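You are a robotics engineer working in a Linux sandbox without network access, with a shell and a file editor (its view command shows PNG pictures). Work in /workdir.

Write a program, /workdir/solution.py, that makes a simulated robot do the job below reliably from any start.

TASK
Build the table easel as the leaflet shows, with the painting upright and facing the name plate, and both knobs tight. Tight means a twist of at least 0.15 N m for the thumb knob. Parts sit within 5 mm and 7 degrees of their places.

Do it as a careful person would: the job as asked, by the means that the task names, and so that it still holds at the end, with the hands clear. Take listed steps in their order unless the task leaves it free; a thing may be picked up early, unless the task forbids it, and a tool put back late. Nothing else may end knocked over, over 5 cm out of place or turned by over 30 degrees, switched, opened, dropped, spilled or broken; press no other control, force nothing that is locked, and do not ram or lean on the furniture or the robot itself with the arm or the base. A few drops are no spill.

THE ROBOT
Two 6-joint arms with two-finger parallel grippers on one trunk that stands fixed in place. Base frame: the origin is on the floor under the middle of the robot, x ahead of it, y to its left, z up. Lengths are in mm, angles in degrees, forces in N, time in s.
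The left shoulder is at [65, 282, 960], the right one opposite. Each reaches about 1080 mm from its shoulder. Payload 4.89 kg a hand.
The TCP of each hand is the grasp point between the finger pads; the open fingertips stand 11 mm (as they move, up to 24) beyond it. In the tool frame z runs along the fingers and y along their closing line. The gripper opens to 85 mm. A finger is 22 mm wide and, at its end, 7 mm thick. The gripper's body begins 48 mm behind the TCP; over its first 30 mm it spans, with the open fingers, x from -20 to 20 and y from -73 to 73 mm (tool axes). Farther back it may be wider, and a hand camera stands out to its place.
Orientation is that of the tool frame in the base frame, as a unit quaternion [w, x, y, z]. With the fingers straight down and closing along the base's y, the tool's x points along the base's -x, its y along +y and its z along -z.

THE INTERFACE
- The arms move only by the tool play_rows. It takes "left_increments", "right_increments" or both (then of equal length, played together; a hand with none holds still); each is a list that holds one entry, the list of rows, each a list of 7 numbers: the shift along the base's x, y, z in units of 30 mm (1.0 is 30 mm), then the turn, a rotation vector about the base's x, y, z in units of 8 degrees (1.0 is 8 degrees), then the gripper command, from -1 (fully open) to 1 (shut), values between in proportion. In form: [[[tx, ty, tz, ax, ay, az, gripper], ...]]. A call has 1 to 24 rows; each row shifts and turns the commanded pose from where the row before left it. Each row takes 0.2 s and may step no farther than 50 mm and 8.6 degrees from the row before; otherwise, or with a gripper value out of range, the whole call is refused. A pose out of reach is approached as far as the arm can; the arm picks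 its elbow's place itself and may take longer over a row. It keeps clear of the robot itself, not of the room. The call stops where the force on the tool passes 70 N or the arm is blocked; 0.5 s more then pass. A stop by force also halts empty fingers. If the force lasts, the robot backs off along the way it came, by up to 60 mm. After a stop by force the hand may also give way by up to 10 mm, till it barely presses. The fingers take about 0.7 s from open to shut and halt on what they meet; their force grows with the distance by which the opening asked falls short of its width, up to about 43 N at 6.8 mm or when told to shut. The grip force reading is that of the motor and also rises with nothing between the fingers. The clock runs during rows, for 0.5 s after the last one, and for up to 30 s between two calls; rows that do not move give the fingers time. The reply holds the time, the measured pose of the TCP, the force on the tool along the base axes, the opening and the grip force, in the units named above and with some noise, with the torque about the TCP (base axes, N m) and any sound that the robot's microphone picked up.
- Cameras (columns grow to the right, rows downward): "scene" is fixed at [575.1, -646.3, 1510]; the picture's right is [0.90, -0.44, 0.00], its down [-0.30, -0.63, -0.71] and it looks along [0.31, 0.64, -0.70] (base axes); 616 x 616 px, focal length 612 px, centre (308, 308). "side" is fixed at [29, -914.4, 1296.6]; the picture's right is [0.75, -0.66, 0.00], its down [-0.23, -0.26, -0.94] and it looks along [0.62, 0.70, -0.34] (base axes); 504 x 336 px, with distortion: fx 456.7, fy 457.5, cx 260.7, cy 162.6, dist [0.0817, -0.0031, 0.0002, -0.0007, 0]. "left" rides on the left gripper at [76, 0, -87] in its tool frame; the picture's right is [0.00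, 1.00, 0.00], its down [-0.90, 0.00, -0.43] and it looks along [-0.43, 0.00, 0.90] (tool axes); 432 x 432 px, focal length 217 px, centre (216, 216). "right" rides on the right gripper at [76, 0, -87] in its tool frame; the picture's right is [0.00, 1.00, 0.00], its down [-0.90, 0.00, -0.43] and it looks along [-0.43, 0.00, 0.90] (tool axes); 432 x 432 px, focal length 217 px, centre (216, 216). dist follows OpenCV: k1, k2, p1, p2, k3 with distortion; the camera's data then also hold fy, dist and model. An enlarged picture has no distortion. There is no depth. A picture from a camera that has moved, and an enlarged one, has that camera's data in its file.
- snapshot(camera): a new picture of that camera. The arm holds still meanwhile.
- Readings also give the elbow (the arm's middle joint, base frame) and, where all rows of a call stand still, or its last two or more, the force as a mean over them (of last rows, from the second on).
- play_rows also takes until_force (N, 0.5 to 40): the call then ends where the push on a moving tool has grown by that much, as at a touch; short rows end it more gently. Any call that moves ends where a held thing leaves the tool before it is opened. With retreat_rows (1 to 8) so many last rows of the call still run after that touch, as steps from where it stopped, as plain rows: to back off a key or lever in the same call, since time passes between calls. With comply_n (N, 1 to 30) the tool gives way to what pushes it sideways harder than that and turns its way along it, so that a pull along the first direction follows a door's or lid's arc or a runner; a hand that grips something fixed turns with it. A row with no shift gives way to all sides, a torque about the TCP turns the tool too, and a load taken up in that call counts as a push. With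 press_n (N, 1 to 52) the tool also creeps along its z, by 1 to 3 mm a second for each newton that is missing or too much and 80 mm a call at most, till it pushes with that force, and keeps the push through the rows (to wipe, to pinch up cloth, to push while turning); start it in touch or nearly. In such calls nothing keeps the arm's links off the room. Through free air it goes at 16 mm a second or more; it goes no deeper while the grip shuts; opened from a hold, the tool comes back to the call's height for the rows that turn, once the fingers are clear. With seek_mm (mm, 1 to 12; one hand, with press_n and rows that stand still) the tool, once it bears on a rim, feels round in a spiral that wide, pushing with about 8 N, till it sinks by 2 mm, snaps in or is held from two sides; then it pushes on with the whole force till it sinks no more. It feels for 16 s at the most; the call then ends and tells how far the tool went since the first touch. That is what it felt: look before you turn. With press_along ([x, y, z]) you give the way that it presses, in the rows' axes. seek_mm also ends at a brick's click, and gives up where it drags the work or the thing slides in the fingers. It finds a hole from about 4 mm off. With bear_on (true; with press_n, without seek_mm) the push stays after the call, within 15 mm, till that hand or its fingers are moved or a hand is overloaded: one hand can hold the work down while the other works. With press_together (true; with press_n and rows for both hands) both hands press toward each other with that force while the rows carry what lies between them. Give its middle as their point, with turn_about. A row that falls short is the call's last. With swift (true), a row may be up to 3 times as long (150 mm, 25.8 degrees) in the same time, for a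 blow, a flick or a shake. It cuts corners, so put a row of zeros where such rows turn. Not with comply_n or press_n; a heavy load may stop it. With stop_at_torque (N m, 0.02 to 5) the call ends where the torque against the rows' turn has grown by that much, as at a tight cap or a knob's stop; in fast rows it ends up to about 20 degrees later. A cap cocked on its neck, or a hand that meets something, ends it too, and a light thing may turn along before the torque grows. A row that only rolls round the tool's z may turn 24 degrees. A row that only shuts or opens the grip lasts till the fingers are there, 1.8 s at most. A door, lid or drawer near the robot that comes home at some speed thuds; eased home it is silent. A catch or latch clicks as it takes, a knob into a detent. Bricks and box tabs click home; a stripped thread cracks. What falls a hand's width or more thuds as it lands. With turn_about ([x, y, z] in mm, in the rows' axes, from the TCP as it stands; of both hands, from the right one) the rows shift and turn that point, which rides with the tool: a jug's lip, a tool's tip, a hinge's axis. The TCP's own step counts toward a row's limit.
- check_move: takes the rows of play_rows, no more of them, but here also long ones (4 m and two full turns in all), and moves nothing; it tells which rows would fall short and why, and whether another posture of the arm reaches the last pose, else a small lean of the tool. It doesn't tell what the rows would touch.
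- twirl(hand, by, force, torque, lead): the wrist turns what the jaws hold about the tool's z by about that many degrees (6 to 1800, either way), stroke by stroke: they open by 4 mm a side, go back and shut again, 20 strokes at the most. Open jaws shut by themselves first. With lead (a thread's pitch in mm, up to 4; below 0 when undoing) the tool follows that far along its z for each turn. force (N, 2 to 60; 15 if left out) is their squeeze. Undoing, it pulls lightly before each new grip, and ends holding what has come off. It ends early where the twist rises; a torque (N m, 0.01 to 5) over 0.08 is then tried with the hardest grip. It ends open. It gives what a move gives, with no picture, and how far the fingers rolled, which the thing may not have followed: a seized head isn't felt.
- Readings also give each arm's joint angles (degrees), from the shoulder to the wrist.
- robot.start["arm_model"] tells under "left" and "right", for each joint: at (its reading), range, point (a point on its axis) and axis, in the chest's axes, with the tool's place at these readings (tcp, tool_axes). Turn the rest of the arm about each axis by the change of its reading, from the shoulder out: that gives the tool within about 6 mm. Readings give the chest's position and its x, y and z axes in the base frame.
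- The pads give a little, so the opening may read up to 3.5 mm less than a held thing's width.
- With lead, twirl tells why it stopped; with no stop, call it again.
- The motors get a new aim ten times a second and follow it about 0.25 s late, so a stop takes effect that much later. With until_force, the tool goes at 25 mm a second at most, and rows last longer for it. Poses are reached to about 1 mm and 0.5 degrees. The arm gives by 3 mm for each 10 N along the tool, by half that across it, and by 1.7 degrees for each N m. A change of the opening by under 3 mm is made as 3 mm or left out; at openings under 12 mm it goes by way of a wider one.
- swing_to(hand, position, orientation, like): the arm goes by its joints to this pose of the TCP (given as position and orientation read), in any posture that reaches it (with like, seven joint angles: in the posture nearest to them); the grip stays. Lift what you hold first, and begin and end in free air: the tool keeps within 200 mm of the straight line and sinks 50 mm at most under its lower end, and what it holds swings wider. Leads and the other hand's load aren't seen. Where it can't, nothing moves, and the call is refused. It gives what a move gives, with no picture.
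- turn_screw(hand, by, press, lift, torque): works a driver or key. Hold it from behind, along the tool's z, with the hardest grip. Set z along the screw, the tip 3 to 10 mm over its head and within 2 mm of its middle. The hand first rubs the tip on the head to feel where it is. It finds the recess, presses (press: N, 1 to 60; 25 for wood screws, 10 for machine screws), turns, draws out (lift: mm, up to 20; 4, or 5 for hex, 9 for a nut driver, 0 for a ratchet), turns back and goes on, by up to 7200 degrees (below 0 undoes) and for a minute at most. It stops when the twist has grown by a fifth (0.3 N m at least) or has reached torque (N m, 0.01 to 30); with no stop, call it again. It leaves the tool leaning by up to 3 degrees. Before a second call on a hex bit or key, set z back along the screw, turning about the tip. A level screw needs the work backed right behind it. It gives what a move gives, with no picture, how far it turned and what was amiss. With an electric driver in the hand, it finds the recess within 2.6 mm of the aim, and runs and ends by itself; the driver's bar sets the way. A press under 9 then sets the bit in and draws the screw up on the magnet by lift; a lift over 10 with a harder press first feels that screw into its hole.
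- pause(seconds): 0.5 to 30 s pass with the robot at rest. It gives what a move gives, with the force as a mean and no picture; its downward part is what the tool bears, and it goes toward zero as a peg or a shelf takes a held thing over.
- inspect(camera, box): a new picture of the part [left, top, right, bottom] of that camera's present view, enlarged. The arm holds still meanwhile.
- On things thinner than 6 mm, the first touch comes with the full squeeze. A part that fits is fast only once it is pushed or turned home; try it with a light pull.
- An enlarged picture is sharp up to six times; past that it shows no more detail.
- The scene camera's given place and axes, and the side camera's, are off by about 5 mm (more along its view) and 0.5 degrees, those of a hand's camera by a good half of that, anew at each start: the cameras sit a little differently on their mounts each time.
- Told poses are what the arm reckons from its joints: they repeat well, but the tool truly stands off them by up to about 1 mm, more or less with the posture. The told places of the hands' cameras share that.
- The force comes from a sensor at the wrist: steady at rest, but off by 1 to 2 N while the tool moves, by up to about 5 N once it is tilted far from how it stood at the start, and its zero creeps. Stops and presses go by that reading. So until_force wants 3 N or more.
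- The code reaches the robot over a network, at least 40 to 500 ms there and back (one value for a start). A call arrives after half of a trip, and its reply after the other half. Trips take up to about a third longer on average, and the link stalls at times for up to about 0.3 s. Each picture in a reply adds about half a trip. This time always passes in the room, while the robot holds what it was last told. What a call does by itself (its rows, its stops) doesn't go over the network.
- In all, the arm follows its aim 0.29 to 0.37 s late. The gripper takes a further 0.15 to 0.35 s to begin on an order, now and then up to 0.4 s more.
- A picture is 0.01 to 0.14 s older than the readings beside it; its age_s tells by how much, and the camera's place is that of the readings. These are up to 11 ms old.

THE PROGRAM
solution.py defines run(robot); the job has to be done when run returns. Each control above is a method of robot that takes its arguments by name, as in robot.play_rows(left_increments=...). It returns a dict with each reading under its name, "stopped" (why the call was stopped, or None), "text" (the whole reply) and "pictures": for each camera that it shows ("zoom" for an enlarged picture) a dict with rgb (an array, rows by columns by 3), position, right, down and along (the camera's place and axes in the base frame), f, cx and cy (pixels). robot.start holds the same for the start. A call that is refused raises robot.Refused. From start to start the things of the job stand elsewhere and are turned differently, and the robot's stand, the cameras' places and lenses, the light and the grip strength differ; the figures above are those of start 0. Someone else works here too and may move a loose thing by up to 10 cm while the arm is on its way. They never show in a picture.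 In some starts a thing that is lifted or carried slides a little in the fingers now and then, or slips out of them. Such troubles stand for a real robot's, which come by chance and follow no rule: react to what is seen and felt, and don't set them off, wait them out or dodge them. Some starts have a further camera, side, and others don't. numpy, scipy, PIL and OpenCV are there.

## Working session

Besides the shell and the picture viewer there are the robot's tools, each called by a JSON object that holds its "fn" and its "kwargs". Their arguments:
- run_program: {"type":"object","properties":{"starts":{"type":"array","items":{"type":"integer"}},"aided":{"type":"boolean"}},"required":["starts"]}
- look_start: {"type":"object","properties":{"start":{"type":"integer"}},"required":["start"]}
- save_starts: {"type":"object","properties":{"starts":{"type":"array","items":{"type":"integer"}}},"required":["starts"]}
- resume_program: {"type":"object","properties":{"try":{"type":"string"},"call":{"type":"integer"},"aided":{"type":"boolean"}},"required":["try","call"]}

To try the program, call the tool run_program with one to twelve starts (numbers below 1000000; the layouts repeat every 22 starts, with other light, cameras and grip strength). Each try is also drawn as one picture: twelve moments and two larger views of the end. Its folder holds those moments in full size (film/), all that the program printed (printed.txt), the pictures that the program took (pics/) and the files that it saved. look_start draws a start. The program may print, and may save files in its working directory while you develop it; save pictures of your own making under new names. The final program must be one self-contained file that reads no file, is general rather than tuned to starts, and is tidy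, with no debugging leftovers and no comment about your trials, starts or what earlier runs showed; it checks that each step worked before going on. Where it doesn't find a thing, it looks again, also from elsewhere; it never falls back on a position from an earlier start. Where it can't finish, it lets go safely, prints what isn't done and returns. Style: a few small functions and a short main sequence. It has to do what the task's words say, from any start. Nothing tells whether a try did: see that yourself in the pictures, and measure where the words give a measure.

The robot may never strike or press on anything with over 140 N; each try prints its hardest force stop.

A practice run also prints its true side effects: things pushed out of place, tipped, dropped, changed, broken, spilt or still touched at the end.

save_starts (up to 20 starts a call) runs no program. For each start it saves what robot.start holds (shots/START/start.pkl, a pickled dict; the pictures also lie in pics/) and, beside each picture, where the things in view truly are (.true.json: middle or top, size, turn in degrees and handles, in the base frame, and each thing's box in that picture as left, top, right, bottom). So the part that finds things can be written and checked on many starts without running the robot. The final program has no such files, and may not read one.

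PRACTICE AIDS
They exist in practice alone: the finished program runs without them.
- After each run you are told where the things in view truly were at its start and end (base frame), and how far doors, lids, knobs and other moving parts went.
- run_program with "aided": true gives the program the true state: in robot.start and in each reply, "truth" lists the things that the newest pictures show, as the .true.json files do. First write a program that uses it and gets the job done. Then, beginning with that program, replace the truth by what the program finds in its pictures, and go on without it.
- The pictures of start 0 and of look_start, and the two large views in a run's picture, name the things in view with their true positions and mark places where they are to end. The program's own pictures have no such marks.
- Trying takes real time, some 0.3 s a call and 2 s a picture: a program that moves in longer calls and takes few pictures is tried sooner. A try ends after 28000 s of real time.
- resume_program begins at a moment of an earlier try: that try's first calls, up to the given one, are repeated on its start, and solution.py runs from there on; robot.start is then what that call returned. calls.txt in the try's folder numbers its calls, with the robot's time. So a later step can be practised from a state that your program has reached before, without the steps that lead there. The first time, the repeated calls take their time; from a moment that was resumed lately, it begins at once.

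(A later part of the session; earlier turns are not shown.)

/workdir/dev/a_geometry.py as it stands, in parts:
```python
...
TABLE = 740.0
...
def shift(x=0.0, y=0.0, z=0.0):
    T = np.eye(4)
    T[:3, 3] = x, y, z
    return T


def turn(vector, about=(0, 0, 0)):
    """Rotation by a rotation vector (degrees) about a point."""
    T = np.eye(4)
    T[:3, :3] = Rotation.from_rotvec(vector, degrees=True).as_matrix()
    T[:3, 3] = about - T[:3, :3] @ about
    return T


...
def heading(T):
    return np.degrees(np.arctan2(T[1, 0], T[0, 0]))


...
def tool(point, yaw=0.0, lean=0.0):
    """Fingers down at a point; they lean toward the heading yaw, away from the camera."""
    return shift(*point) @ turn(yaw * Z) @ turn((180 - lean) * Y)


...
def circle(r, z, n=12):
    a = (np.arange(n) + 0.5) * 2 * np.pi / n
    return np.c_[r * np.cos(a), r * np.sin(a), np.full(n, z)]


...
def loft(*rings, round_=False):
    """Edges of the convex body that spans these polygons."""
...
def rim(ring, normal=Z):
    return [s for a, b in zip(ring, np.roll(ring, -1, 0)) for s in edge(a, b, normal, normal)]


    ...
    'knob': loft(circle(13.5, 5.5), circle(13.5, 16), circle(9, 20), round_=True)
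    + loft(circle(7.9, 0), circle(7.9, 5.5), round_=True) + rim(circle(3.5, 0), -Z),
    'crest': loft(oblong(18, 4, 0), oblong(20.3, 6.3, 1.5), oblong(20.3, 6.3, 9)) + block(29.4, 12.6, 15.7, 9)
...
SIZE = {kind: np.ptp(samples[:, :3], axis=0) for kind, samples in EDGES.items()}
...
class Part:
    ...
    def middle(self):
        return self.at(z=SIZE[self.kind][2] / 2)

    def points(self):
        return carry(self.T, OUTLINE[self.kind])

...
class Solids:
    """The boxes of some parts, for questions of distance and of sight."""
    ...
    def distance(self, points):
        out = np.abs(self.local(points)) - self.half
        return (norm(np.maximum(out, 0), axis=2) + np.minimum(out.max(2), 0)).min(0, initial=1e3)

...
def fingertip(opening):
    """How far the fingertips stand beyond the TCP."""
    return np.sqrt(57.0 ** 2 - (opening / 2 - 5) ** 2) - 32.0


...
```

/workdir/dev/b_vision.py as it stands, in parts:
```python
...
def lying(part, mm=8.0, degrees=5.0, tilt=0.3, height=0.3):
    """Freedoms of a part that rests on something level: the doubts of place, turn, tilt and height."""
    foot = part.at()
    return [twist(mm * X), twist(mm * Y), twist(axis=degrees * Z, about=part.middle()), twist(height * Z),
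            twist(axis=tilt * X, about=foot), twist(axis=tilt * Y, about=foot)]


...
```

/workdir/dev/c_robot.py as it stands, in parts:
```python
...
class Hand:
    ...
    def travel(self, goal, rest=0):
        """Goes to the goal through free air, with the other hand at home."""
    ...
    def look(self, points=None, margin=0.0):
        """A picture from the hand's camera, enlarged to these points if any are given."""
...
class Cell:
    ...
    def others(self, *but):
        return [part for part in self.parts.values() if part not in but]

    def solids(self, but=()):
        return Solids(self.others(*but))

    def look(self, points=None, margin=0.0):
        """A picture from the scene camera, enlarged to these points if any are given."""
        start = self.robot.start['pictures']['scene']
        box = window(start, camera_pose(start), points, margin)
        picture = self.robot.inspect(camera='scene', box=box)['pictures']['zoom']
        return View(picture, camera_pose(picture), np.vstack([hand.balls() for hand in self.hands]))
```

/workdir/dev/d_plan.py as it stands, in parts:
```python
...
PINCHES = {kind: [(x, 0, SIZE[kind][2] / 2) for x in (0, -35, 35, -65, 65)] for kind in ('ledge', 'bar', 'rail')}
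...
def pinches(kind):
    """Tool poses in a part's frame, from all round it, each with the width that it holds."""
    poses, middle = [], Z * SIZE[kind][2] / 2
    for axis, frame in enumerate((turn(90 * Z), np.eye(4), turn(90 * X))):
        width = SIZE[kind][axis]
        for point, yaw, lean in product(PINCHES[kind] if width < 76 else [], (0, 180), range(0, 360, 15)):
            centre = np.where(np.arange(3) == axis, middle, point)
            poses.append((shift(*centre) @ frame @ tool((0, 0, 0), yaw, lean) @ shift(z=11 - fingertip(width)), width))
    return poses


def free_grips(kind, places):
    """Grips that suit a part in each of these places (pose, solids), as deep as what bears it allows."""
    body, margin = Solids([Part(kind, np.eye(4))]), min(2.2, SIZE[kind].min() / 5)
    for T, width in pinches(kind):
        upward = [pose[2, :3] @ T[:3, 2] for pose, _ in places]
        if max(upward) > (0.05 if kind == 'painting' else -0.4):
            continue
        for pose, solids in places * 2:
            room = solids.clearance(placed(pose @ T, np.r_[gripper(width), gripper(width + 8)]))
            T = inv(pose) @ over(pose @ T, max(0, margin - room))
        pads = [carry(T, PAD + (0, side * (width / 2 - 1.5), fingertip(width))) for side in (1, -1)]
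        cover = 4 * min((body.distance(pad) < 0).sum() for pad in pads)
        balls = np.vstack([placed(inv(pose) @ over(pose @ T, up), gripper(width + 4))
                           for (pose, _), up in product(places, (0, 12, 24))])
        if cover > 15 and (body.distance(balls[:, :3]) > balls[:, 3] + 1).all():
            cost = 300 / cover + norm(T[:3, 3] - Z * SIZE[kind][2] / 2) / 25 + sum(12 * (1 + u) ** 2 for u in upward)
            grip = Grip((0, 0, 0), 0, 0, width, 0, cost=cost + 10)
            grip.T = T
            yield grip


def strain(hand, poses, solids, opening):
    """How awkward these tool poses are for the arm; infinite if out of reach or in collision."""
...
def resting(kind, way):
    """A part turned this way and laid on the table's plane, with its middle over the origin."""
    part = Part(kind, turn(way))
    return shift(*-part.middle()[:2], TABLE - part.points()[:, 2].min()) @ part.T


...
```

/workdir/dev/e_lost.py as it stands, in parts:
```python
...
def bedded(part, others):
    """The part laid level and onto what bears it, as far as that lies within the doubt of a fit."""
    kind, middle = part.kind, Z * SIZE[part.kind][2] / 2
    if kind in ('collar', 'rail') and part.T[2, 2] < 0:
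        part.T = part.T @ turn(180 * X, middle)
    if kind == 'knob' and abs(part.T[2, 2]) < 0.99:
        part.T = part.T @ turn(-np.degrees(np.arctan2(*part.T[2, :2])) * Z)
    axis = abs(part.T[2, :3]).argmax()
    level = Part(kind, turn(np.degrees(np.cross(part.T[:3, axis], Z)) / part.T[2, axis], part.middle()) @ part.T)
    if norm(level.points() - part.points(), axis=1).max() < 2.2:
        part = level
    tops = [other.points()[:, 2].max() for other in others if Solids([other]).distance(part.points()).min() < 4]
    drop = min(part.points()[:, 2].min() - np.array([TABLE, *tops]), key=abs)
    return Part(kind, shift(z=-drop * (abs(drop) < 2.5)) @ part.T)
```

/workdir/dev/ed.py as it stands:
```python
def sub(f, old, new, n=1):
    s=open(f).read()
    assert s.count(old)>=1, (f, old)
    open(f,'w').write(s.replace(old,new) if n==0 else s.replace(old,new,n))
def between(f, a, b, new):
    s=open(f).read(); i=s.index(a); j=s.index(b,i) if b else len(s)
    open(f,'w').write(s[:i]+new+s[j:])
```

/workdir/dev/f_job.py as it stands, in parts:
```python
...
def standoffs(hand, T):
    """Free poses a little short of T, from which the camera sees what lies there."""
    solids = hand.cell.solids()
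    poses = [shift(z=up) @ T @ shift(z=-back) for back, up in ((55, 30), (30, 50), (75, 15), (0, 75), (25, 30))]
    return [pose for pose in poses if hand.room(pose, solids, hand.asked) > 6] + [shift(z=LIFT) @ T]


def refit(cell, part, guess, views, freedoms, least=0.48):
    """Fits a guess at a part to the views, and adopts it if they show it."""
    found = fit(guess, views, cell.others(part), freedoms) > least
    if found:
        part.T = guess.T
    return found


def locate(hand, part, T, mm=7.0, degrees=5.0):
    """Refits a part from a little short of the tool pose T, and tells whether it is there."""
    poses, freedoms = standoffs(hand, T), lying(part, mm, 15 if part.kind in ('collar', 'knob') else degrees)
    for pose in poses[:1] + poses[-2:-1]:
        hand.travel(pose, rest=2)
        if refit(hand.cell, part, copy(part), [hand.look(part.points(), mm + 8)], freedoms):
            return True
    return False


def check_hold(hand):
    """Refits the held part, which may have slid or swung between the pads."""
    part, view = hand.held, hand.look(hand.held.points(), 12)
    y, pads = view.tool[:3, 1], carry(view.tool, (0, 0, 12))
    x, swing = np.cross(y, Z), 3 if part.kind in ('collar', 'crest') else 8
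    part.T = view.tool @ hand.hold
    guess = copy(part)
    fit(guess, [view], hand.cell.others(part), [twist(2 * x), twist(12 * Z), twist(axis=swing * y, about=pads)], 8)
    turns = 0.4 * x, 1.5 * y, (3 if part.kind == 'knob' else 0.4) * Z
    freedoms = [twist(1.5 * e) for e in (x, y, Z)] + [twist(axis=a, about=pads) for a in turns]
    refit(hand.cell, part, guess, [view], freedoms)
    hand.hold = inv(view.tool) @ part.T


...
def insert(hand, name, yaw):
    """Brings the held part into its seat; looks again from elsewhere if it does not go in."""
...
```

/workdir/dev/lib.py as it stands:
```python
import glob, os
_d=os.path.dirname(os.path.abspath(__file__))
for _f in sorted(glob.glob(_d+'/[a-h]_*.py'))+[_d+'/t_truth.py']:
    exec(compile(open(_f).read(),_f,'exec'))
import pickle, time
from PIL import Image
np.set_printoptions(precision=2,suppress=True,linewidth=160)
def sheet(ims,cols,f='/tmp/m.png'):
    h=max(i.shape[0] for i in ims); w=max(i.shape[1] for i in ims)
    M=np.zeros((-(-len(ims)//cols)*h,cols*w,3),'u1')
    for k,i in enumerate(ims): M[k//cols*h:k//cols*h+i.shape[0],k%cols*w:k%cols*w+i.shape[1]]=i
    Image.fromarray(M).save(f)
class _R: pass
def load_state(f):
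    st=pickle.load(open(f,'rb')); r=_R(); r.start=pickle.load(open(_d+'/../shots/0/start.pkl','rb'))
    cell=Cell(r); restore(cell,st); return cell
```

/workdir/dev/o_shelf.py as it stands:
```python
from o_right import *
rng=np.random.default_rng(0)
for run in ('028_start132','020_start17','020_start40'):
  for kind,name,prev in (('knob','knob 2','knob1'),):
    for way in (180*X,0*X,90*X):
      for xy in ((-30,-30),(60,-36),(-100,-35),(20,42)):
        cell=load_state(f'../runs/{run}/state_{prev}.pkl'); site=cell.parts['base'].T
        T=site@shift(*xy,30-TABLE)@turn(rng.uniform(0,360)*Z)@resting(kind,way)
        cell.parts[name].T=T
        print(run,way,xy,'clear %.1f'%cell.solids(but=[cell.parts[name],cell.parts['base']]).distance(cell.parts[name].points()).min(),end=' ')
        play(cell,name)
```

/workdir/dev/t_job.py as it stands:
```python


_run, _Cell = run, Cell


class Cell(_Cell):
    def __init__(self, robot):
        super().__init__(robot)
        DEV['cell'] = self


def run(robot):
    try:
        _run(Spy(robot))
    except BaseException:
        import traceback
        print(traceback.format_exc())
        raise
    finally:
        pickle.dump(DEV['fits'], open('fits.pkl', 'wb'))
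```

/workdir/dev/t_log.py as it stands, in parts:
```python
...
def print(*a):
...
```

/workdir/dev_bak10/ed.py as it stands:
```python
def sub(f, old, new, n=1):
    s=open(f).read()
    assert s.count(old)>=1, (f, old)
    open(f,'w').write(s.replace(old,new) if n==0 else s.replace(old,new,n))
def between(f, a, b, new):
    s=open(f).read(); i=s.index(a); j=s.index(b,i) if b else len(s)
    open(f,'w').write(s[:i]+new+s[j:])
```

```bash
cd /workdir/dev && python - <<'E'
from ed import *
sub('a_geometry.py', "    + loft(circle(7.9, 0), circle(7.9, 5.5), round_=True) + rim(circle(3.5, 0), -Z),",
 "    + loft(circle(7.4, 0, 24), circle(8, 0.6, 24), circle(7.8, 5.9, 24), round_=True) + rim(circle(3.2, 0), -Z),")
between('d_plan.py', "    poses, middle = [], Z * SIZE[kind][2] / 2\n", "def free_grips", '''    poses, middle = [], Z * SIZE[kind][2] / 2
    frames = [(0, turn(90 * Z)), (1, np.eye(4)), (2, turn(90 * X))]
    frames += [(1, turn(yaw * Z)) for yaw in (30, 60, 120, 150) if kind == 'knob']
    for axis, frame in frames:
        width = SIZE[kind][axis]
        for point, yaw, lean in product(PINCHES[kind] if width < 76 else [], (0, 180), range(0, 360, 15)):
            centre = np.where(np.arange(3) == axis, middle, point)
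            poses.append((shift(*centre) @ frame @ tool((0, 0, 0), yaw, lean) @ shift(z=11 - fingertip(width)), width))
    return poses


''')
between('f_job.py', "def locate", "def check_hold", '''def locate(hand, part, T, mm=7.0, degrees=5.0):
    """Refits a part from a little short of the tool pose T, and tells whether it is there."""
    poses, degrees = standoffs(hand, T), 15 if part.kind in ('collar', 'knob') else degrees
    for pose, doubt in zip(poses[:1] + poses[-2:-1], (0.3, 1.2)):
        hand.travel(pose, rest=2)
        views = [hand.look(part.points(), mm + 8)]
        if refit(hand.cell, part, copy(part), views, lying(part, mm, degrees, 0.3, doubt)):
            return True
    return False


''')
E
sed -i "s/for way in (180\*X,0\*X,90\*X)/for way in (180*X,90*X)/" o_shelf.py; timeout 570 python o_shelf.py
```

```text
028_start132 [180.   0.   0.] (-30, -30) clear 6.1 knob 2 [762.  94.] [slide l 7 [813. 138.]] [l c34 w26 30>-64 tilt 90 [770. 250.]] [l c34 w26 41>-60 tilt 0 [775. 250.]] SEAT l c0 w26 0>0 6s
028_start132 [180.   0.   0.] (60, -36) clear 10.4 knob 2 [713. 170.] [l c18 w26 60>-30 tilt 90 [787. 257.]] [l c30 w20 45>-57 tilt 50 [775. 255.]] SEAT l c0 w26 0>0 38s
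028_start132 [180.   0.   0.] (-100, -35) clear 9.6 knob 2 [807.  40.] [l c18 w26 30>-60 tilt 90 [840. 140.]] [l c18 w26 30>-60 tilt 0 [850. 125.]] SEAT l c0 w26 0>0 3s
028_start132 [180.   0.   0.] (20, 42) clear 5.6 knob 2 [674.  91.] [slide l 7 [622.  76.]] [l c34 w26 -30>64 tilt 90 [650. -50.]] [r c18 w26 -30>60 tilt 0 [650. -50.]] SEAT l c0 w26 0>0 4s
028_start132 [90.  0.  0.] (-30, -30) clear 5.1 knob 2 [762.  94.] [slide l 8 [825. 121.]] [l c15 w26 0>40 tilt 50 [835. 135.]] SEAT l c0 w26 0>0 2s
028_start132 [90.  0.  0.] (60, -36) clear 10.9 knob 2 [713. 170.] [slide l 7 [758. 206.]] [l c34 w26 41>-60 tilt 0 [750. 225.]] SEAT l c0 w26 0>0 2s
028_start132 [90.  0.  0.] (-100, -35) clear 8.9 knob 2 [807.  40.] [l c33 w26 30>-60 tilt 180 [840. 130.]] [l c18 w26 30>-60 tilt 90 [840. 140.]] [l c18 w26 30>-60 tilt 0 [850. 125.]] SEAT l c0 w26 0>0 73s
028_start132 [90.  0.  0.] (20, 42) clear 3.0 knob 2 [674.  91.] [slide l 7 [644.  47.]] [l c34 w26 -41>60 tilt 0 [625.  50.]] SEAT l c0 w26 0>0 1s
020_start17 [180.   0.   0.] (-30, -30) clear 6.0 knob 2 [669.  39.] [slide l 8 [620.  95.]] [l c34 w26 -30>64 tilt 90 [650. 190.]] [l c17 w26 -45>45 tilt 0 [650. 200.]] SEAT r c0 w26 0>0 4s
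020_start17 [180.   0.   0.] (60, -36) clear 9.1 knob 2 [627. -41.] [l c34 w26 -30>64 tilt 90 [ 650. -230.]] [r c17 w26 -45>45 tilt 0 [ 650. -225.]] SEAT r c0 w26 0>0 3s
020_start17 [180.   0.   0.] (-100, -35) clear 9.3 knob 2 [693. 105.] [r c18 w26 30>-60 tilt 90 [710. 190.]] [l c17 w26 -45>45 tilt 0 [725. 200.]] SEAT l c0 w26 0>0 2s
020_start17 [180.   0.   0.] (20, 42) clear 6.2 knob 2 [714. -36.] [r c17 w26 45>-45 tilt 90 [840.   0.]] [l c28 w26 -64>30 tilt 0 [800.  25.]] SEAT r c1 w26 0>0 8s
020_start17 [90.  0.  0.] (-30, -30) clear 5.0 knob 2 [669.  39.] [slide l 7 [612.  65.]] [r c28 w26 -64>30 tilt 0 [625. 100.]] SEAT r c0 w26 0>0 1s
020_start17 [90.  0.  0.] (60, -36) clear 10.0 knob 2 [627. -41.] [r c18 w26 60>-30 tilt 0 [ 650. -175.]] SEAT r c0 w26 0>0 1s
020_start17 [90.  0.  0.] (-100, -35) clear 7.9 knob 2 [693. 105.] [l c28 w20 30>48 tilt 50 [715. 185.]] SEAT l c0 w26 0>0 1s
020_start17 [90.  0.  0.] (20, 42) clear 3.5 knob 2 [714. -36.] [slide r 6 [770. -42.]] [r c34 w26 41>-60 tilt 0 [800. -25.]] SEAT r c0 w26 0>0 5s
020_start40 [180.   0.   0.] (-30, -30) clear 9.9 knob 2 [739. -18.] [r c34 w26 30>-64 tilt 90 [ 660. -120.]] [r c18 w26 30>-60 tilt 0 [ 650. -100.]] SEAT l c0 w26 0>0 3s
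020_start40 [180.   0.   0.] (60, -36) clear 14.2 knob 2 [797. -87.] [r c34 w26 30>-64 tilt 90 [ 710. -170.]] [r c17 w26 -45>45 tilt 0 [ 725. -175.]] SEAT r c0 w26 0>0 3s
020_start40 [180.   0.   0.] (-100, -35) clear 13.5 knob 2 [686.  29.] [l c17 w26 -45>45 tilt 90 [653. 123.]] [l c17 w26 -45>45 tilt 0 [650. 125.]] SEAT l c0 w26 0>0 3s
020_start40 [180.   0.   0.] (20, 42) clear 4.3 knob 2 [825.  -4.] STUCK 9 0s
020_start40 [90.  0.  0.] (-30, -30) clear 9.1 knob 2 [739. -18.] [l c18 w26 -60>30 tilt 0 [700. -75.]] SEAT l c0 w26 0>0 3s
020_start40 [90.  0.  0.] (60, -36) clear 13.6 knob 2 [797. -87.] [slide r 6 [ 756. -126.]] [r c18 w26 -60>30 tilt 0 [ 750. -125.]] SEAT l c0 w26 0>0 1s
020_start40 [90.  0.  0.] (-100, -35) clear 11.8 knob 2 [686.  29.] [r c23 w20 15>42 tilt 50 [660. 122.]] SEAT l c0 w26 0>0 1s
020_start40 [90.  0.  0.] (20, 42) clear 1.5 knob 2 [825.  -4.] [slide l 9 [841.  62.]] [l c17 w26 -45>45 tilt 0 [850.  50.]] SEAT l c0 w26 0>0 9s
```

```bash
cd /workdir/dev && python - <<'E'
from ed import *
between('d_plan.py', "    poses, middle = [], Z * SIZE[kind][2] / 2\n", "def free_grips", '''    poses, middle = [], Z * SIZE[kind][2] / 2
    for axis, frame in enumerate((turn(90 * Z), np.eye(4), turn(90 * X))):
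        width = SIZE[kind][axis]
        for point, yaw, lean in product(PINCHES[kind] if width < 76 else [], (0, 180), range(0, 360, 15)):
            centre = np.where(np.arange(3) == axis, middle, point)
            poses.append((shift(*centre) @ frame @ tool((0, 0, 0), yaw, lean) @ shift(z=11 - fingertip(width)), width))
    return poses


''')
E
cat > o_shelf2.py <<'E'
from o_right import *
for run in ('028_start132','020_start17','020_start40','020_start27'):
    cell=load_state(f'../runs/{run}/state_knob1.pkl'); site=cell.parts['base'].T; part=cell.parts['knob 2']; solids=cell.solids(but=[part])
    for xy in ((-30,-27),(-30,-32),(60,-38),(20,42)):
        out=[]
        for yaw in (0,10,-15,30,45):
            part.T=site@shift(*xy,30-TABLE)@turn(yaw*Z)@resting('knob',180*X)
            gs=list(free_grips('knob',[(part.T,solids),(part.T,Solids([]))]))
            ok=[g for g in gs if any(strain(h,[part.T@g.T],solids,g.open)<np.inf for h in cell.hands)]
            out.append('%d/%d'%(len(ok),len(gs)))
        print(run,round(heading(site)),xy,out)
E
python o_shelf2.py
```

```text
028_start132 127 (-30, -27) ['1/5', '0/5', '0/5', '0/5', '0/4']
028_start132 127 (-30, -32) ['3/7', '1/7', '0/7', '0/7', '0/12']
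028_start132 127 (60, -38) ['7/7', '6/7', '5/7', '1/9', '0/12']
028_start132 127 (20, 42) ['1/7', '0/7', '0/7', '0/6', '0/4']
020_start17 -114 (-30, -27) ['0/5', '0/5', '0/5', '0/5', '0/4']
020_start17 -114 (-30, -32) ['5/7', '1/7', '0/6', '0/5', '0/10']
020_start17 -114 (60, -38) ['5/7', '5/7', '5/7', '0/9', '0/12']
020_start17 -114 (20, 42) ['3/7', '0/7', '0/6', '0/6', '0/8']
020_start40 -46 (-30, -27) ['5/7', '1/7', '0/7', '0/6', '0/8']
020_start40 -46 (-30, -32) ['7/7', '7/7', '7/7', '0/7', '0/12']
020_start40 -46 (60, -38) ['7/7', '7/7', '7/7', '7/13', '0/14']
020_start40 -46 (20, 42) ['0/6', '0/5', '0/5', '0/5', '0/3']
020_start27 -62 (-30, -27) ['0/7', '0/6', '0/6', '0/5', '0/0']
020_start27 -62 (-30, -32) ['5/7', '1/7', '0/7', '0/7', '0/12']
020_start27 -62 (60, -38) ['7/7', '7/7', '7/7', '0/11', '0/13']
020_start27 -62 (20, 42) ['0/7', '0/7', '0/6', '0/5', '0/6']
```

```bash
cd /workdir/dev && python - <<'E'
from ed import *
sub('e_lost.py', '''    if kind == 'knob' and abs(part.T[2, 2]) < 0.99:
        part.T = part.T @ turn(-np.degrees(np.arctan2(*part.T[2, :2])) * Z)
''', '''    if kind == 'knob' and abs(part.T[2, 2]) < 0.99:
        part.T = part.T @ turn(-np.degrees(np.arctan2(*part.T[2, :2])) * Z)
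    elif kind == 'knob':                 # of its like flats, those along its neighbour leave most room for the fingers
        neighbour = min(others, key=lambda other: Solids([other]).distance(part.middle()[None])[0])
        part.T = turn(30 * round((heading(neighbour.T) - heading(part.T)) / 30) * Z, part.middle()) @ part.T
''')
E
cat > /tmp/t1.py <<'E'
import sys; sys.path.insert(0,'/workdir/dev')
from lib import *
cell=load_state('/workdir/runs/028_start132/state_knob1.pkl'); site=cell.parts['base'].T; part=cell.parts['knob 2']
for way in (0*X,180*X):
  for yaw in (10,50,100):
    part.T=site@shift(-30,-30,30-TABLE)@turn(yaw*Z)@resting('knob',way)
    p=bedded(copy(part),cell.others(part)); print(heading(inv(site)@p.T), p.middle()-part.middle())
E
python /tmp/t1.py; cd /workdir && rm -rf dev_bak11 && cp -r dev dev_bak11 && cd dev && ./build.sh t_truth.py t_log.py t_job.py
```

```text
9.999615730676332 [-0.    0.    0.22]
-9.999696908451073 [0.   0.   0.22]
9.999615658056358 [ 0.   -0.    0.22]
9.999615730676332 [0.   0.   0.22]
-9.99969690845107 [-0.    0.    0.22]
9.999615658056358 [-0.   -0.    0.22]
2221 ../solution.py
```

{"fn": "run_program", "kwargs": {"starts": [162,163,164,165,166,167,168,169,170,171,172,173], "aided": true}}

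```text
start 162: the program ran to its end; ended at 1121 s after 413 calls; force stops 0; side effects: none; picture: runs/037_start162/film.png
truly, at the start (base frame, mm): easel base middle [884.0, 94.0, 755.0], turned -159.0 degrees; easel post middle [871.0, 381.0, 839.0], turned -68.0 degrees; collar middle [621.0, 164.0, 750.0], turned -175.0 degrees; easel post middle [913.0, 279.0, 839.0], turned -68.0 degrees; collar middle [766.0, 312.0, 750.0], turned -168.0 degrees; easel ledge middle [683.0, -10.0, 749.0], turned -95.0 degrees; panel painting middle [898.0, -227.0, 791.0], turned -96.0 degrees; clamp bar middle [701.0, 331.0, 748.0], turned -93.0 degrees; top rail middle [667.0, -347.0, 746.0], turned -116.0 degrees; sun crest middle [892.0, 330.0, 787.0], turned -68.0 degrees; stamped name plate middle [829.0, -220.0, 765.0], turned -96.0 degrees; thumb knob middle [859.0, -46.0, 750.0], turned -12.0 degrees; thumb knob middle [643.0, -202.0, 750.0], turned 88.0 degrees; post block middle [892.0, 330.0, 753.0], turned -68.0 degrees; panel block middle [863.0, -223.0, 749.0], turned -96.0 degrees
truly, at the end (base frame, mm): easel base middle [701.0, -21.0, 755.0], turned -115.0 degrees; easel post middle [744.0, 57.0, 839.0], turned -116.0 degrees; collar middle [744.0, 56.0, 780.0], turned 155.0 degrees; easel post middle [671.0, -104.0, 839.0], turned -117.0 degrees; collar middle [671.0, -104.0, 780.0], turned 155.0 degrees; easel ledge middle [708.0, -24.0, 799.0], turned 65.0 degrees; panel painting middle [707.0, -24.0, 841.0], turned -115.0 degrees; clamp bar middle [708.0, -24.0, 885.0], turned -115.0 degrees; top rail middle [708.0, -24.0, 918.0], turned -114.0 degrees; sun crest middle [708.0, -23.0, 945.0], turned 66.0 degrees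; stamped name plate middle [667.0, -6.0, 777.0], turned -114.0 degrees; thumb knob middle [744.0, 57.0, 934.0], turned -2.0 degrees; thumb knob middle [671.0, -104.0, 934.0], turned 126.0 degrees
The easel is built.

start 163: the program ran to its end; ended at 2032 s after 908 calls; force stops 0; side effects: none; picture: runs/037_start163/film.png
truly, at the start (base frame, mm): easel base middle [793.0, -10.0, 755.0], turned 96.0 degrees; easel post middle [880.0, 315.0, 839.0], turned -107.0 degrees; collar middle [940.0, 36.0, 750.0], turned -105.0 degrees; easel post middle [848.0, 210.0, 839.0], turned -107.0 degrees; collar middle [908.0, 116.0, 750.0], turned -84.0 degrees; easel ledge middle [678.0, 24.0, 749.0], turned 92.0 degrees; panel painting middle [877.0, -259.0, 791.0], turned -86.0 degrees; clamp bar middle [731.0, 327.0, 748.0], turned -61.0 degrees; top rail middle [634.0, -288.0, 746.0], turned 85.0 degrees; sun crest middle [864.0, 263.0, 787.0], turned -107.0 degrees; stamped name plate middle [807.0, -264.0, 765.0], turned -86.0 degrees; thumb knob middle [994.0, -7.0, 750.0], turned 174.0 degrees; thumb knob middle [689.0, -126.0, 750.0], turned -102.0 degrees; post block middle [864.0, 263.0, 753.0], turned -107.0 degrees; panel block middle [842.0, -261.0, 749.0], turned -86.0 degrees
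truly, at the end (base frame, mm): easel base middle [745.0, -37.0, 755.0], turned 122.0 degrees; easel post middle [692.0, 34.0, 839.0], turned -149.0 degrees; collar middle [786.0, -115.0, 780.0], turned -58.0 degrees; easel post middle [786.0, -115.0, 839.0], turned -150.0 degrees; collar middle [692.0, 34.0, 780.0], turned -148.0 degrees; easel ledge middle [739.0, -41.0, 799.0], turned 122.0 degrees; panel painting middle [740.0, -41.0, 841.0], turned 122.0 degrees; clamp bar middle [740.0, -41.0, 885.0], turned -58.0 degrees; top rail middle [740.0, -41.0, 918.0], turned -58.0 degrees; sun crest middle [740.0, -41.0, 945.0], turned 123.0 degrees; stamped name plate middle [776.0, -17.0, 777.0], turned 122.0 degrees; thumb knob middle [786.0, -115.0, 934.0], turned 70.0 degrees; thumb knob middle [692.0, 34.0, 934.0], turned 158.0 degrees
Trying again: the fingers missed the base.
Trying again: the fingers missed the base.
Trying again: the plate does not go in.
Trying again: the plate does not go in.
The easel is built.

start 164: the program ran to its end; ended at 4877 s after 1590 calls; force stops 0; side effects: none; picture: runs/037_start164/film.png
truly, at the start (base frame, mm): easel base middle [818.0, 20.0, 755.0], turned 175.0 degrees; easel post middle [805.0, 250.0, 839.0], turned -110.0 degrees; collar middle [934.0, 237.0, 750.0], turned 82.0 degrees; easel post middle [768.0, 146.0, 839.0], turned -110.0 degrees; collar middle [926.0, 440.0, 750.0], turned 56.0 degrees; easel ledge middle [631.0, 60.0, 749.0], turned 90.0 degrees; panel painting middle [925.0, -252.0, 791.0], turned -80.0 degrees; clamp bar middle [738.0, 419.0, 748.0], turned 40.0 degrees; top rail middle [658.0, -310.0, 746.0], turned 90.0 degrees; sun crest middle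 [787.0, 198.0, 787.0], turned -110.0 degrees; stamped name plate middle [856.0, -264.0, 765.0], turned -80.0 degrees; thumb knob middle [815.0, -447.0, 750.0], turned 53.0 degrees; thumb knob middle [759.0, -207.0, 750.0], turned 154.0 degrees; post block middle [787.0, 198.0, 753.0], turned -110.0 degrees; panel block middle [890.0, -258.0, 749.0], turned -80.0 degrees
truly, at the end (base frame, mm): easel base middle [721.0, -52.0, 755.0], turned 173.0 degrees; easel post middle [633.0, -50.0, 839.0], turned -97.0 degrees; collar middle [632.0, -50.0, 780.0], turned 83.0 degrees; easel post middle [807.0, -71.0, 839.0], turned -98.0 degrees; collar middle [807.0, -70.0, 780.0], turned -97.0 degrees; easel ledge middle [720.0, -60.0, 799.0], turned -7.0 degrees; panel painting middle [719.0, -61.0, 841.0], turned 173.0 degrees; clamp bar middle [720.0, -61.0, 885.0], turned -7.0 degrees; top rail middle [719.0, -61.0, 918.0], turned 174.0 degrees; sun crest middle [723.0, -20.0, 782.0], turned 56.0 degrees; stamped name plate middle [722.0, -14.0, 773.0], turned 174.0 degrees; thumb knob middle [807.0, -72.0, 934.0], turned 9.0 degrees; thumb knob middle [633.0, -52.0, 934.0], turned 127.0 degrees
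Trying again: the collar is not where it was.
Trying again: the ledge slipped in the fingers.
Trying again: the crest is not where it was.
Trying again: the plate does not go in.
Trying again: the plate slipped in the fingers.
Trying again: the plate slipped in the fingers.
Trying again: the plate is not in its seat.
Trying again: the plate is not in its seat.
Trying again: the plate is out of reach.
Not done: plate (the plate is lost).

start 165: the program ran to its end; ended at 2252 s after 1013 calls; force stops 0; side effects: none; picture: runs/037_start165/film.png
truly, at the start (base frame, mm): easel base middle [904.0, 98.0, 755.0], turned 124.0 degrees; easel post middle [993.0, 384.0, 839.0], turned -116.0 degrees; collar middle [708.0, 485.0, 750.0], turned 49.0 degrees; easel post middle [945.0, 285.0, 839.0], turned -116.0 degrees; collar middle [836.0, 463.0, 750.0], turned 58.0 degrees; easel ledge middle [694.0, 179.0, 749.0], turned -62.0 degrees; panel painting middle [921.0, -220.0, 791.0], turned -103.0 degrees; clamp bar middle [738.0, 343.0, 748.0], turned 174.0 degrees; top rail middle [740.0, -264.0, 746.0], turned 65.0 degrees; sun crest middle [969.0, 335.0, 787.0], turned -116.0 degrees; stamped name plate middle [853.0, -205.0, 765.0], turned -103.0 degrees; thumb knob middle [711.0, 35.0, 750.0], turned -177.0 degrees; thumb knob middle [652.0, 14.0, 750.0], turned -131.0 degrees; post block middle [969.0, 335.0, 753.0], turned -116.0 degrees; panel block middle [887.0, -212.0, 749.0], turned -103.0 degrees
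truly, at the end (base frame, mm): easel base middle [804.0, 2.0, 755.0], turned 61.0 degrees; easel post middle [841.0, 82.0, 839.0], turned -121.0 degrees; collar middle [755.0, -71.0, 780.0], turned -30.0 degrees; easel post middle [755.0, -71.0, 839.0], turned -122.0 degrees; collar middle [841.0, 83.0, 780.0], turned 60.0 degrees; easel ledge middle [798.0, 6.0, 799.0], turned 61.0 degrees; panel painting middle [798.0, 6.0, 841.0], turned 61.0 degrees; clamp bar middle [798.0, 6.0, 885.0], turned -119.0 degrees; top rail middle [798.0, 5.0, 918.0], turned 61.0 degrees; sun crest middle [797.0, 4.0, 945.0], turned -119.0 degrees; stamped name plate middle [836.0, -15.0, 777.0], turned 61.0 degrees; thumb knob middle [841.0, 82.0, 934.0], turned -113.0 degrees; thumb knob middle [755.0, -71.0, 934.0], turned -142.0 degrees
Trying again: the base did not follow the hand.
Trying again: the base did not follow the hand.
Trying again: the base did not follow the hand.
Trying again: the bar does not go in.
Trying again: the bar does not go in.
Trying again: the bar does not go in.
Trying again: the crest is not where it was.
Trying again: the crest is not where it was.
The easel is built.

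start 166: the program ran to its end; ended at 923 s after 343 calls; force stops 0; side effects: none; picture: runs/037_start166/film.png
truly, at the start (base frame, mm): easel base middle [826.0, 41.0, 755.0], turned -109.0 degrees; easel post middle [913.0, 383.0, 839.0], turned -98.0 degrees; collar middle [953.0, -64.0, 750.0], turned 58.0 degrees; easel post middle [898.0, 274.0, 839.0], turned -98.0 degrees; collar middle [683.0, 214.0, 750.0], turned -110.0 degrees; easel ledge middle [695.0, 70.0, 749.0], turned -90.0 degrees; panel painting middle [835.0, -228.0, 791.0], turned -99.0 degrees; clamp bar middle [737.0, 301.0, 748.0], turned -9.0 degrees; top rail middle [651.0, -306.0, 746.0], turned -94.0 degrees; sun crest middle [906.0, 329.0, 787.0], turned -98.0 degrees; stamped name plate middle [765.0, -217.0, 765.0], turned -99.0 degrees; thumb knob middle [617.0, -148.0, 750.0], turned -129.0 degrees; thumb knob middle [636.0, 19.0, 750.0], turned 90.0 degrees; panel block middle [800.0, -223.0, 749.0], turned -99.0 degrees
truly, at the end (base frame, mm): easel base middle [720.0, 21.0, 755.0], turned -79.0 degrees; easel post middle [744.0, -63.0, 839.0], turned -79.0 degrees; collar middle [710.0, 109.0, 780.0], turned 11.0 degrees; easel post middle [709.0, 109.0, 839.0], turned -81.0 degrees; collar middle [744.0, -64.0, 780.0], turned -79.0 degrees; easel ledge middle [727.0, 22.0, 799.0], turned -79.0 degrees; panel painting middle [727.0, 21.0, 841.0], turned -79.0 degrees; clamp bar middle [727.0, 22.0, 885.0], turned -79.0 degrees; top rail middle [727.0, 23.0, 918.0], turned -78.0 degrees; sun crest middle [727.0, 23.0, 945.0], turned 102.0 degrees; stamped name plate middle [684.0, 14.0, 777.0], turned -78.0 degrees; thumb knob middle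 [709.0, 109.0, 934.0], turned 139.0 degrees; thumb knob middle [744.0, -63.0, 934.0], turned -41.0 degrees
The easel is built.

start 167: the program ran to its end; ended at 1145 s after 390 calls; force stops 0; side effects: none; picture: runs/037_start167/film.png
truly, at the start (base frame, mm): easel base middle [841.0, -7.0, 755.0], turned -91.0 degrees; easel post middle [966.0, 363.0, 839.0], turned -117.0 degrees; collar middle [693.0, 249.0, 750.0], turned -63.0 degrees; easel post middle [917.0, 264.0, 839.0], turned -117.0 degrees; collar middle [834.0, 147.0, 750.0], turned -14.0 degrees; easel ledge middle [714.0, 99.0, 749.0], turned 71.0 degrees; panel painting middle [846.0, -283.0, 791.0], turned -71.0 degrees; clamp bar middle [744.0, 401.0, 748.0], turned -26.0 degrees; top rail middle [696.0, -189.0, 746.0], turned -95.0 degrees; sun crest middle [942.0, 313.0, 787.0], turned -117.0 degrees; stamped name plate middle [780.0, -306.0, 765.0], turned -71.0 degrees; thumb knob middle [941.0, -183.0, 750.0], turned 144.0 degrees; thumb knob middle [646.0, -338.0, 750.0], turned -46.0 degrees; panel block middle [813.0, -295.0, 749.0], turned -71.0 degrees
truly, at the end (base frame, mm): easel base middle [764.0, 1.0, 755.0], turned -63.0 degrees; easel post middle [809.0, -74.0, 839.0], turned -155.0 degrees; collar middle [809.0, -74.0, 780.0], turned -63.0 degrees; easel post middle [731.0, 83.0, 839.0], turned -66.0 degrees; collar middle [730.0, 83.0, 780.0], turned 26.0 degrees; easel ledge middle [770.0, 4.0, 799.0], turned -63.0 degrees; panel painting middle [770.0, 4.0, 841.0], turned -63.0 degrees; clamp bar middle [770.0, 4.0, 885.0], turned -63.0 degrees; top rail middle [769.0, 5.0, 918.0], turned -63.0 degrees; sun crest middle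 [770.0, 5.0, 945.0], turned 117.0 degrees; stamped name plate middle [730.0, -15.0, 777.0], turned -63.0 degrees; thumb knob middle [731.0, 83.0, 934.0], turned -139.0 degrees; thumb knob middle [809.0, -74.0, 934.0], turned -139.0 degrees
Trying again: the crest is not in its seat.
The easel is built.

start 168: the program ran to its end; ended at 1040 s after 399 calls; force stops 0; side effects: none; picture: runs/037_start168/film.png
truly, at the start (base frame, mm): easel base middle [803.0, 2.0, 755.0], turned -91.0 degrees; easel post middle [903.0, 307.0, 839.0], turned -98.0 degrees; collar middle [655.0, -142.0, 750.0], turned -136.0 degrees; easel post middle [888.0, 198.0, 839.0], turned -98.0 degrees; collar middle [687.0, 32.0, 750.0], turned 180.0 degrees; easel ledge middle [976.0, -22.0, 749.0], turned 97.0 degrees; panel painting middle [863.0, -301.0, 791.0], turned -76.0 degrees; clamp bar middle [744.0, 366.0, 748.0], turned 97.0 degrees; top rail middle [701.0, -383.0, 746.0], turned -77.0 degrees; sun crest middle [896.0, 253.0, 787.0], turned -98.0 degrees; stamped name plate middle [795.0, -318.0, 765.0], turned -76.0 degrees; thumb knob middle [903.0, -474.0, 750.0], turned 130.0 degrees; thumb knob middle [967.0, -357.0, 750.0], turned -14.0 degrees; panel block middle [829.0, -309.0, 749.0], turned -76.0 degrees
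truly, at the end (base frame, mm): easel base middle [781.0, -38.0, 755.0], turned -91.0 degrees; easel post middle [790.0, 50.0, 839.0], turned -94.0 degrees; collar middle [790.0, 50.0, 780.0], turned -91.0 degrees; easel post middle [786.0, -126.0, 839.0], turned -93.0 degrees; collar middle [786.0, -126.0, 780.0], turned 178.0 degrees; easel ledge middle [788.0, -39.0, 799.0], turned -91.0 degrees; panel painting middle [788.0, -40.0, 841.0], turned -91.0 degrees; clamp bar middle [788.0, -39.0, 885.0], turned 89.0 degrees; top rail middle [789.0, -38.0, 918.0], turned 89.0 degrees; sun crest middle [788.0, -37.0, 945.0], turned -91.0 degrees; stamped name plate middle [744.0, -37.0, 777.0], turned -91.0 degrees; thumb knob middle [786.0, -126.0, 934.0], turned -176.0 degrees; thumb knob middle [790.0, 50.0, 934.0], turned 35.0 degrees
Trying again: the crest is not where it was.
The easel is built.

start 169: the program ran to its end; ended at 1005 s after 373 calls; force stops 0; side effects: none; picture: runs/037_start169/film.png
truly, at the start (base frame, mm): easel base middle [893.0, -42.0, 755.0], turned -10.0 degrees; easel post middle [880.0, 248.0, 839.0], turned -122.0 degrees; collar middle [863.0, 325.0, 750.0], turned 116.0 degrees; easel post middle [822.0, 155.0, 839.0], turned -122.0 degrees; collar middle [850.0, 78.0, 750.0], turned 48.0 degrees; easel ledge middle [768.0, -158.0, 749.0], turned -179.0 degrees; panel painting middle [882.0, -396.0, 791.0], turned -111.0 degrees; clamp bar middle [679.0, 222.0, 748.0], turned 55.0 degrees; top rail middle [668.0, -389.0, 746.0], turned -91.0 degrees; sun crest middle [851.0, 202.0, 787.0], turned -122.0 degrees; stamped name plate middle [817.0, -370.0, 765.0], turned -111.0 degrees;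 thumb knob middle [730.0, -394.0, 750.0], turned -36.0 degrees; thumb knob middle [746.0, -247.0, 750.0], turned 150.0 degrees; panel block middle [850.0, -383.0, 749.0], turned -111.0 degrees; leaflet middle [1050.0, -407.0, 873.0], turned -92.0 degrees
truly, at the end (base frame, mm): easel base middle [721.0, -41.0, 755.0], turned -10.0 degrees; easel post middle [809.0, -49.0, 839.0], turned -101.0 degrees; collar middle [809.0, -49.0, 780.0], turned 79.0 degrees; easel post middle [635.0, -19.0, 839.0], turned -103.0 degrees; collar middle [635.0, -19.0, 780.0], turned 80.0 degrees; easel ledge middle [722.0, -34.0, 799.0], turned 170.0 degrees; panel painting middle [722.0, -34.0, 841.0], turned -10.0 degrees; clamp bar middle [722.0, -34.0, 885.0], turned -10.0 degrees; top rail middle [722.0, -34.0, 918.0], turned -9.0 degrees; sun crest middle [723.0, -34.0, 945.0], turned 171.0 degrees; stamped name plate middle [714.0, -78.0, 777.0], turned -10.0 degrees; thumb knob middle [635.0, -19.0, 934.0], turned -83.0 degrees; thumb knob middle [809.0, -49.0, 934.0], turned 97.0 degrees
Trying again: the crest is not in its seat.
The easel is built.

start 170: the program ran to its end; ended at 915 s after 376 calls; force stops 0; side effects: none; picture: runs/037_start170/film.png
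truly, at the start (base frame, mm): easel base middle [801.0, -109.0, 755.0], turned -95.0 degrees; easel post middle [844.0, 287.0, 839.0], turned -87.0 degrees; collar middle [902.0, 112.0, 750.0], turned 107.0 degrees; easel post middle [850.0, 177.0, 839.0], turned -87.0 degrees; collar middle [928.0, 203.0, 750.0], turned -9.0 degrees; easel ledge middle [948.0, -118.0, 749.0], turned 94.0 degrees; panel painting middle [844.0, -332.0, 791.0], turned -76.0 degrees; clamp bar middle [681.0, 190.0, 748.0], turned -146.0 degrees; top rail middle [670.0, -142.0, 746.0], turned -105.0 degrees; sun crest middle [847.0, 232.0, 787.0], turned -87.0 degrees; stamped name plate middle [776.0, -349.0, 765.0], turned -76.0 degrees; thumb knob middle [869.0, -549.0, 750.0], turned -107.0 degrees; thumb knob middle [926.0, -297.0, 750.0], turned -119.0 degrees; post block middle [847.0, 232.0, 753.0], turned -87.0 degrees; panel block middle [810.0, -341.0, 749.0], turned -76.0 degrees
truly, at the end (base frame, mm): easel base middle [781.0, -21.0, 755.0], turned -66.0 degrees; easel post middle [823.0, -98.0, 839.0], turned -158.0 degrees; collar middle [823.0, -98.0, 780.0], turned -157.0 degrees; easel post middle [751.0, 63.0, 839.0], turned -69.0 degrees; collar middle [751.0, 63.0, 780.0], turned 114.0 degrees; easel ledge middle [787.0, -18.0, 799.0], turned 114.0 degrees; panel painting middle [787.0, -17.0, 841.0], turned -66.0 degrees; clamp bar middle [787.0, -18.0, 885.0], turned 114.0 degrees; top rail middle [787.0, -18.0, 918.0], turned -65.0 degrees; sun crest middle [787.0, -19.0, 945.0], turned -65.0 degrees; stamped name plate middle [747.0, -36.0, 777.0], turned -66.0 degrees; thumb knob middle [752.0, 62.0, 934.0], turned 7.0 degrees; thumb knob middle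 [823.0, -98.0, 934.0], turned 130.0 degrees
The easel is built.

start 171: the program ran to its end; ended at 1017 s after 391 calls; force stops 0; side effects: none; picture: runs/037_start171/film.png
truly, at the start (base frame, mm): easel base middle [930.0, 90.0, 755.0], turned 174.0 degrees; easel post middle [904.0, 361.0, 839.0], turned -89.0 degrees; collar middle [875.0, -12.0, 750.0], turned 117.0 degrees; easel post middle [906.0, 252.0, 839.0], turned -89.0 degrees; collar middle [652.0, 183.0, 750.0], turned -92.0 degrees; easel ledge middle [688.0, -4.0, 749.0], turned -93.0 degrees; panel painting middle [871.0, -195.0, 791.0], turned -126.0 degrees; clamp bar middle [720.0, 321.0, 748.0], turned -132.0 degrees; top rail middle [687.0, -305.0, 746.0], turned 81.0 degrees; sun crest middle [905.0, 307.0, 787.0], turned -89.0 degrees; stamped name plate middle [814.0, -154.0, 765.0], turned -126.0 degrees; thumb knob middle [803.0, -35.0, 750.0], turned -143.0 degrees; thumb knob middle [802.0, -387.0, 750.0], turned 57.0 degrees; panel block middle [843.0, -174.0, 749.0], turned -126.0 degrees
truly, at the end (base frame, mm): easel base middle [701.0, 40.0, 755.0], turned -126.0 degrees; easel post middle [654.0, -35.0, 839.0], turned -129.0 degrees; collar middle [759.0, 107.0, 780.0], turned 54.0 degrees; easel post middle [759.0, 106.0, 839.0], turned -129.0 degrees; collar middle [654.0, -35.0, 780.0], turned -127.0 degrees; easel ledge middle [706.0, 36.0, 799.0], turned -126.0 degrees; panel painting middle [706.0, 35.0, 841.0], turned -126.0 degrees; clamp bar middle [706.0, 36.0, 885.0], turned -126.0 degrees; top rail middle [706.0, 36.0, 918.0], turned 54.0 degrees; sun crest middle [706.0, 35.0, 945.0], turned -126.0 degrees; stamped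 name plate middle [671.0, 62.0, 777.0], turned -126.0 degrees; thumb knob middle [654.0, -35.0, 934.0], turned -150.0 degrees; thumb knob middle [759.0, 106.0, 934.0], turned 72.0 degrees
Trying again: the bar is not where it was.
The easel is built.

start 172: the program ran to its end; ended at 865 s after 330 calls; force stops 0; side effects: none; picture: runs/037_start172/film.png
truly, at the start (base frame, mm): easel base middle [808.0, 30.0, 755.0], turned -3.0 degrees; easel post middle [801.0, 268.0, 839.0], turned -95.0 degrees; collar middle [720.0, 350.0, 750.0], turned 96.0 degrees; easel post middle [792.0, 159.0, 839.0], turned -95.0 degrees; collar middle [904.0, 131.0, 750.0], turned -24.0 degrees; easel ledge middle [625.0, -27.0, 749.0], turned -90.0 degrees; panel painting middle [907.0, -234.0, 791.0], turned -68.0 degrees; clamp bar middle [1058.0, 183.0, 748.0], turned 81.0 degrees; top rail middle [626.0, -311.0, 746.0], turned -98.0 degrees; sun crest middle [797.0, 214.0, 787.0], turned -95.0 degrees; stamped name plate middle [843.0, -260.0, 765.0], turned -68.0 degrees; thumb knob middle [740.0, -177.0, 750.0], turned -53.0 degrees; thumb knob middle [733.0, -354.0, 750.0], turned 74.0 degrees; post block middle [797.0, 214.0, 753.0], turned -95.0 degrees; panel block middle [875.0, -247.0, 749.0], turned -68.0 degrees
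truly, at the end (base frame, mm): easel base middle [780.0, -20.0, 755.0], turned -47.0 degrees; easel post middle [845.0, -79.0, 839.0], turned -139.0 degrees; collar middle [846.0, -80.0, 780.0], turned 133.0 degrees; easel post middle [725.0, 49.0, 839.0], turned -140.0 degrees; collar middle [725.0, 49.0, 780.0], turned -47.0 degrees; easel ledge middle [785.0, -16.0, 799.0], turned 133.0 degrees; panel painting middle [785.0, -15.0, 841.0], turned -47.0 degrees; clamp bar middle [785.0, -16.0, 885.0], turned 133.0 degrees; top rail middle [784.0, -15.0, 918.0], turned 133.0 degrees; sun crest middle [784.0, -15.0, 945.0], turned -46.0 degrees; stamped name plate middle [754.0, -46.0, 777.0], turned -47.0 degrees; thumb knob middle [845.0, -79.0, 934.0], turned -118.0 degrees; thumb knob middle [725.0, 49.0, 934.0], turned -5.0 degrees
The easel is built.

start 173: the program ran to its end; ended at 1108 s after 423 calls; force stops 0; side effects: none; picture: runs/037_start173/film.png
truly, at the start (base frame, mm): easel base middle [857.0, -40.0, 755.0], turned -5.0 degrees; easel post middle [908.0, 278.0, 839.0], turned -96.0 degrees; collar middle [757.0, 232.0, 750.0], turned -120.0 degrees; easel post middle [896.0, 169.0, 839.0], turned -96.0 degrees; collar middle [822.0, 249.0, 750.0], turned 72.0 degrees; easel ledge middle [675.0, -53.0, 749.0], turned -89.0 degrees; panel painting middle [937.0, -348.0, 791.0], turned -106.0 degrees; clamp bar middle [662.0, 186.0, 748.0], turned 115.0 degrees; top rail middle [662.0, -355.0, 746.0], turned -108.0 degrees; sun crest middle [902.0, 224.0, 787.0], turned -96.0 degrees; stamped name plate middle [870.0, -329.0, 765.0], turned -106.0 degrees; thumb knob middle [871.0, -555.0, 750.0], turned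 173.0 degrees; thumb knob middle [779.0, -180.0, 750.0], turned -66.0 degrees; panel block middle [903.0, -339.0, 749.0], turned -106.0 degrees
truly, at the end (base frame, mm): easel base middle [720.0, -60.0, 755.0], turned -5.0 degrees; easel post middle [809.0, -61.0, 839.0], turned -98.0 degrees; collar middle [634.0, -45.0, 780.0], turned -95.0 degrees; easel post middle [634.0, -45.0, 839.0], turned -98.0 degrees; collar middle [809.0, -61.0, 780.0], turned -6.0 degrees; easel ledge middle [721.0, -53.0, 799.0], turned 175.0 degrees; panel painting middle [721.0, -53.0, 841.0], turned -5.0 degrees; clamp bar middle [721.0, -53.0, 885.0], turned 175.0 degrees; top rail middle [721.0, -54.0, 918.0], turned 175.0 degrees; sun crest middle [721.0, -54.0, 945.0], turned 175.0 degrees; stamped name plate middle [717.0, -97.0, 777.0], turned -5.0 degrees; thumb knob middle [634.0, -45.0, 934.0], turned 162.0 degrees; thumb knob middle [808.0, -61.0, 934.0], turned -166.0 degrees
Trying again: the knob is not where it was.
The easel is built.
```

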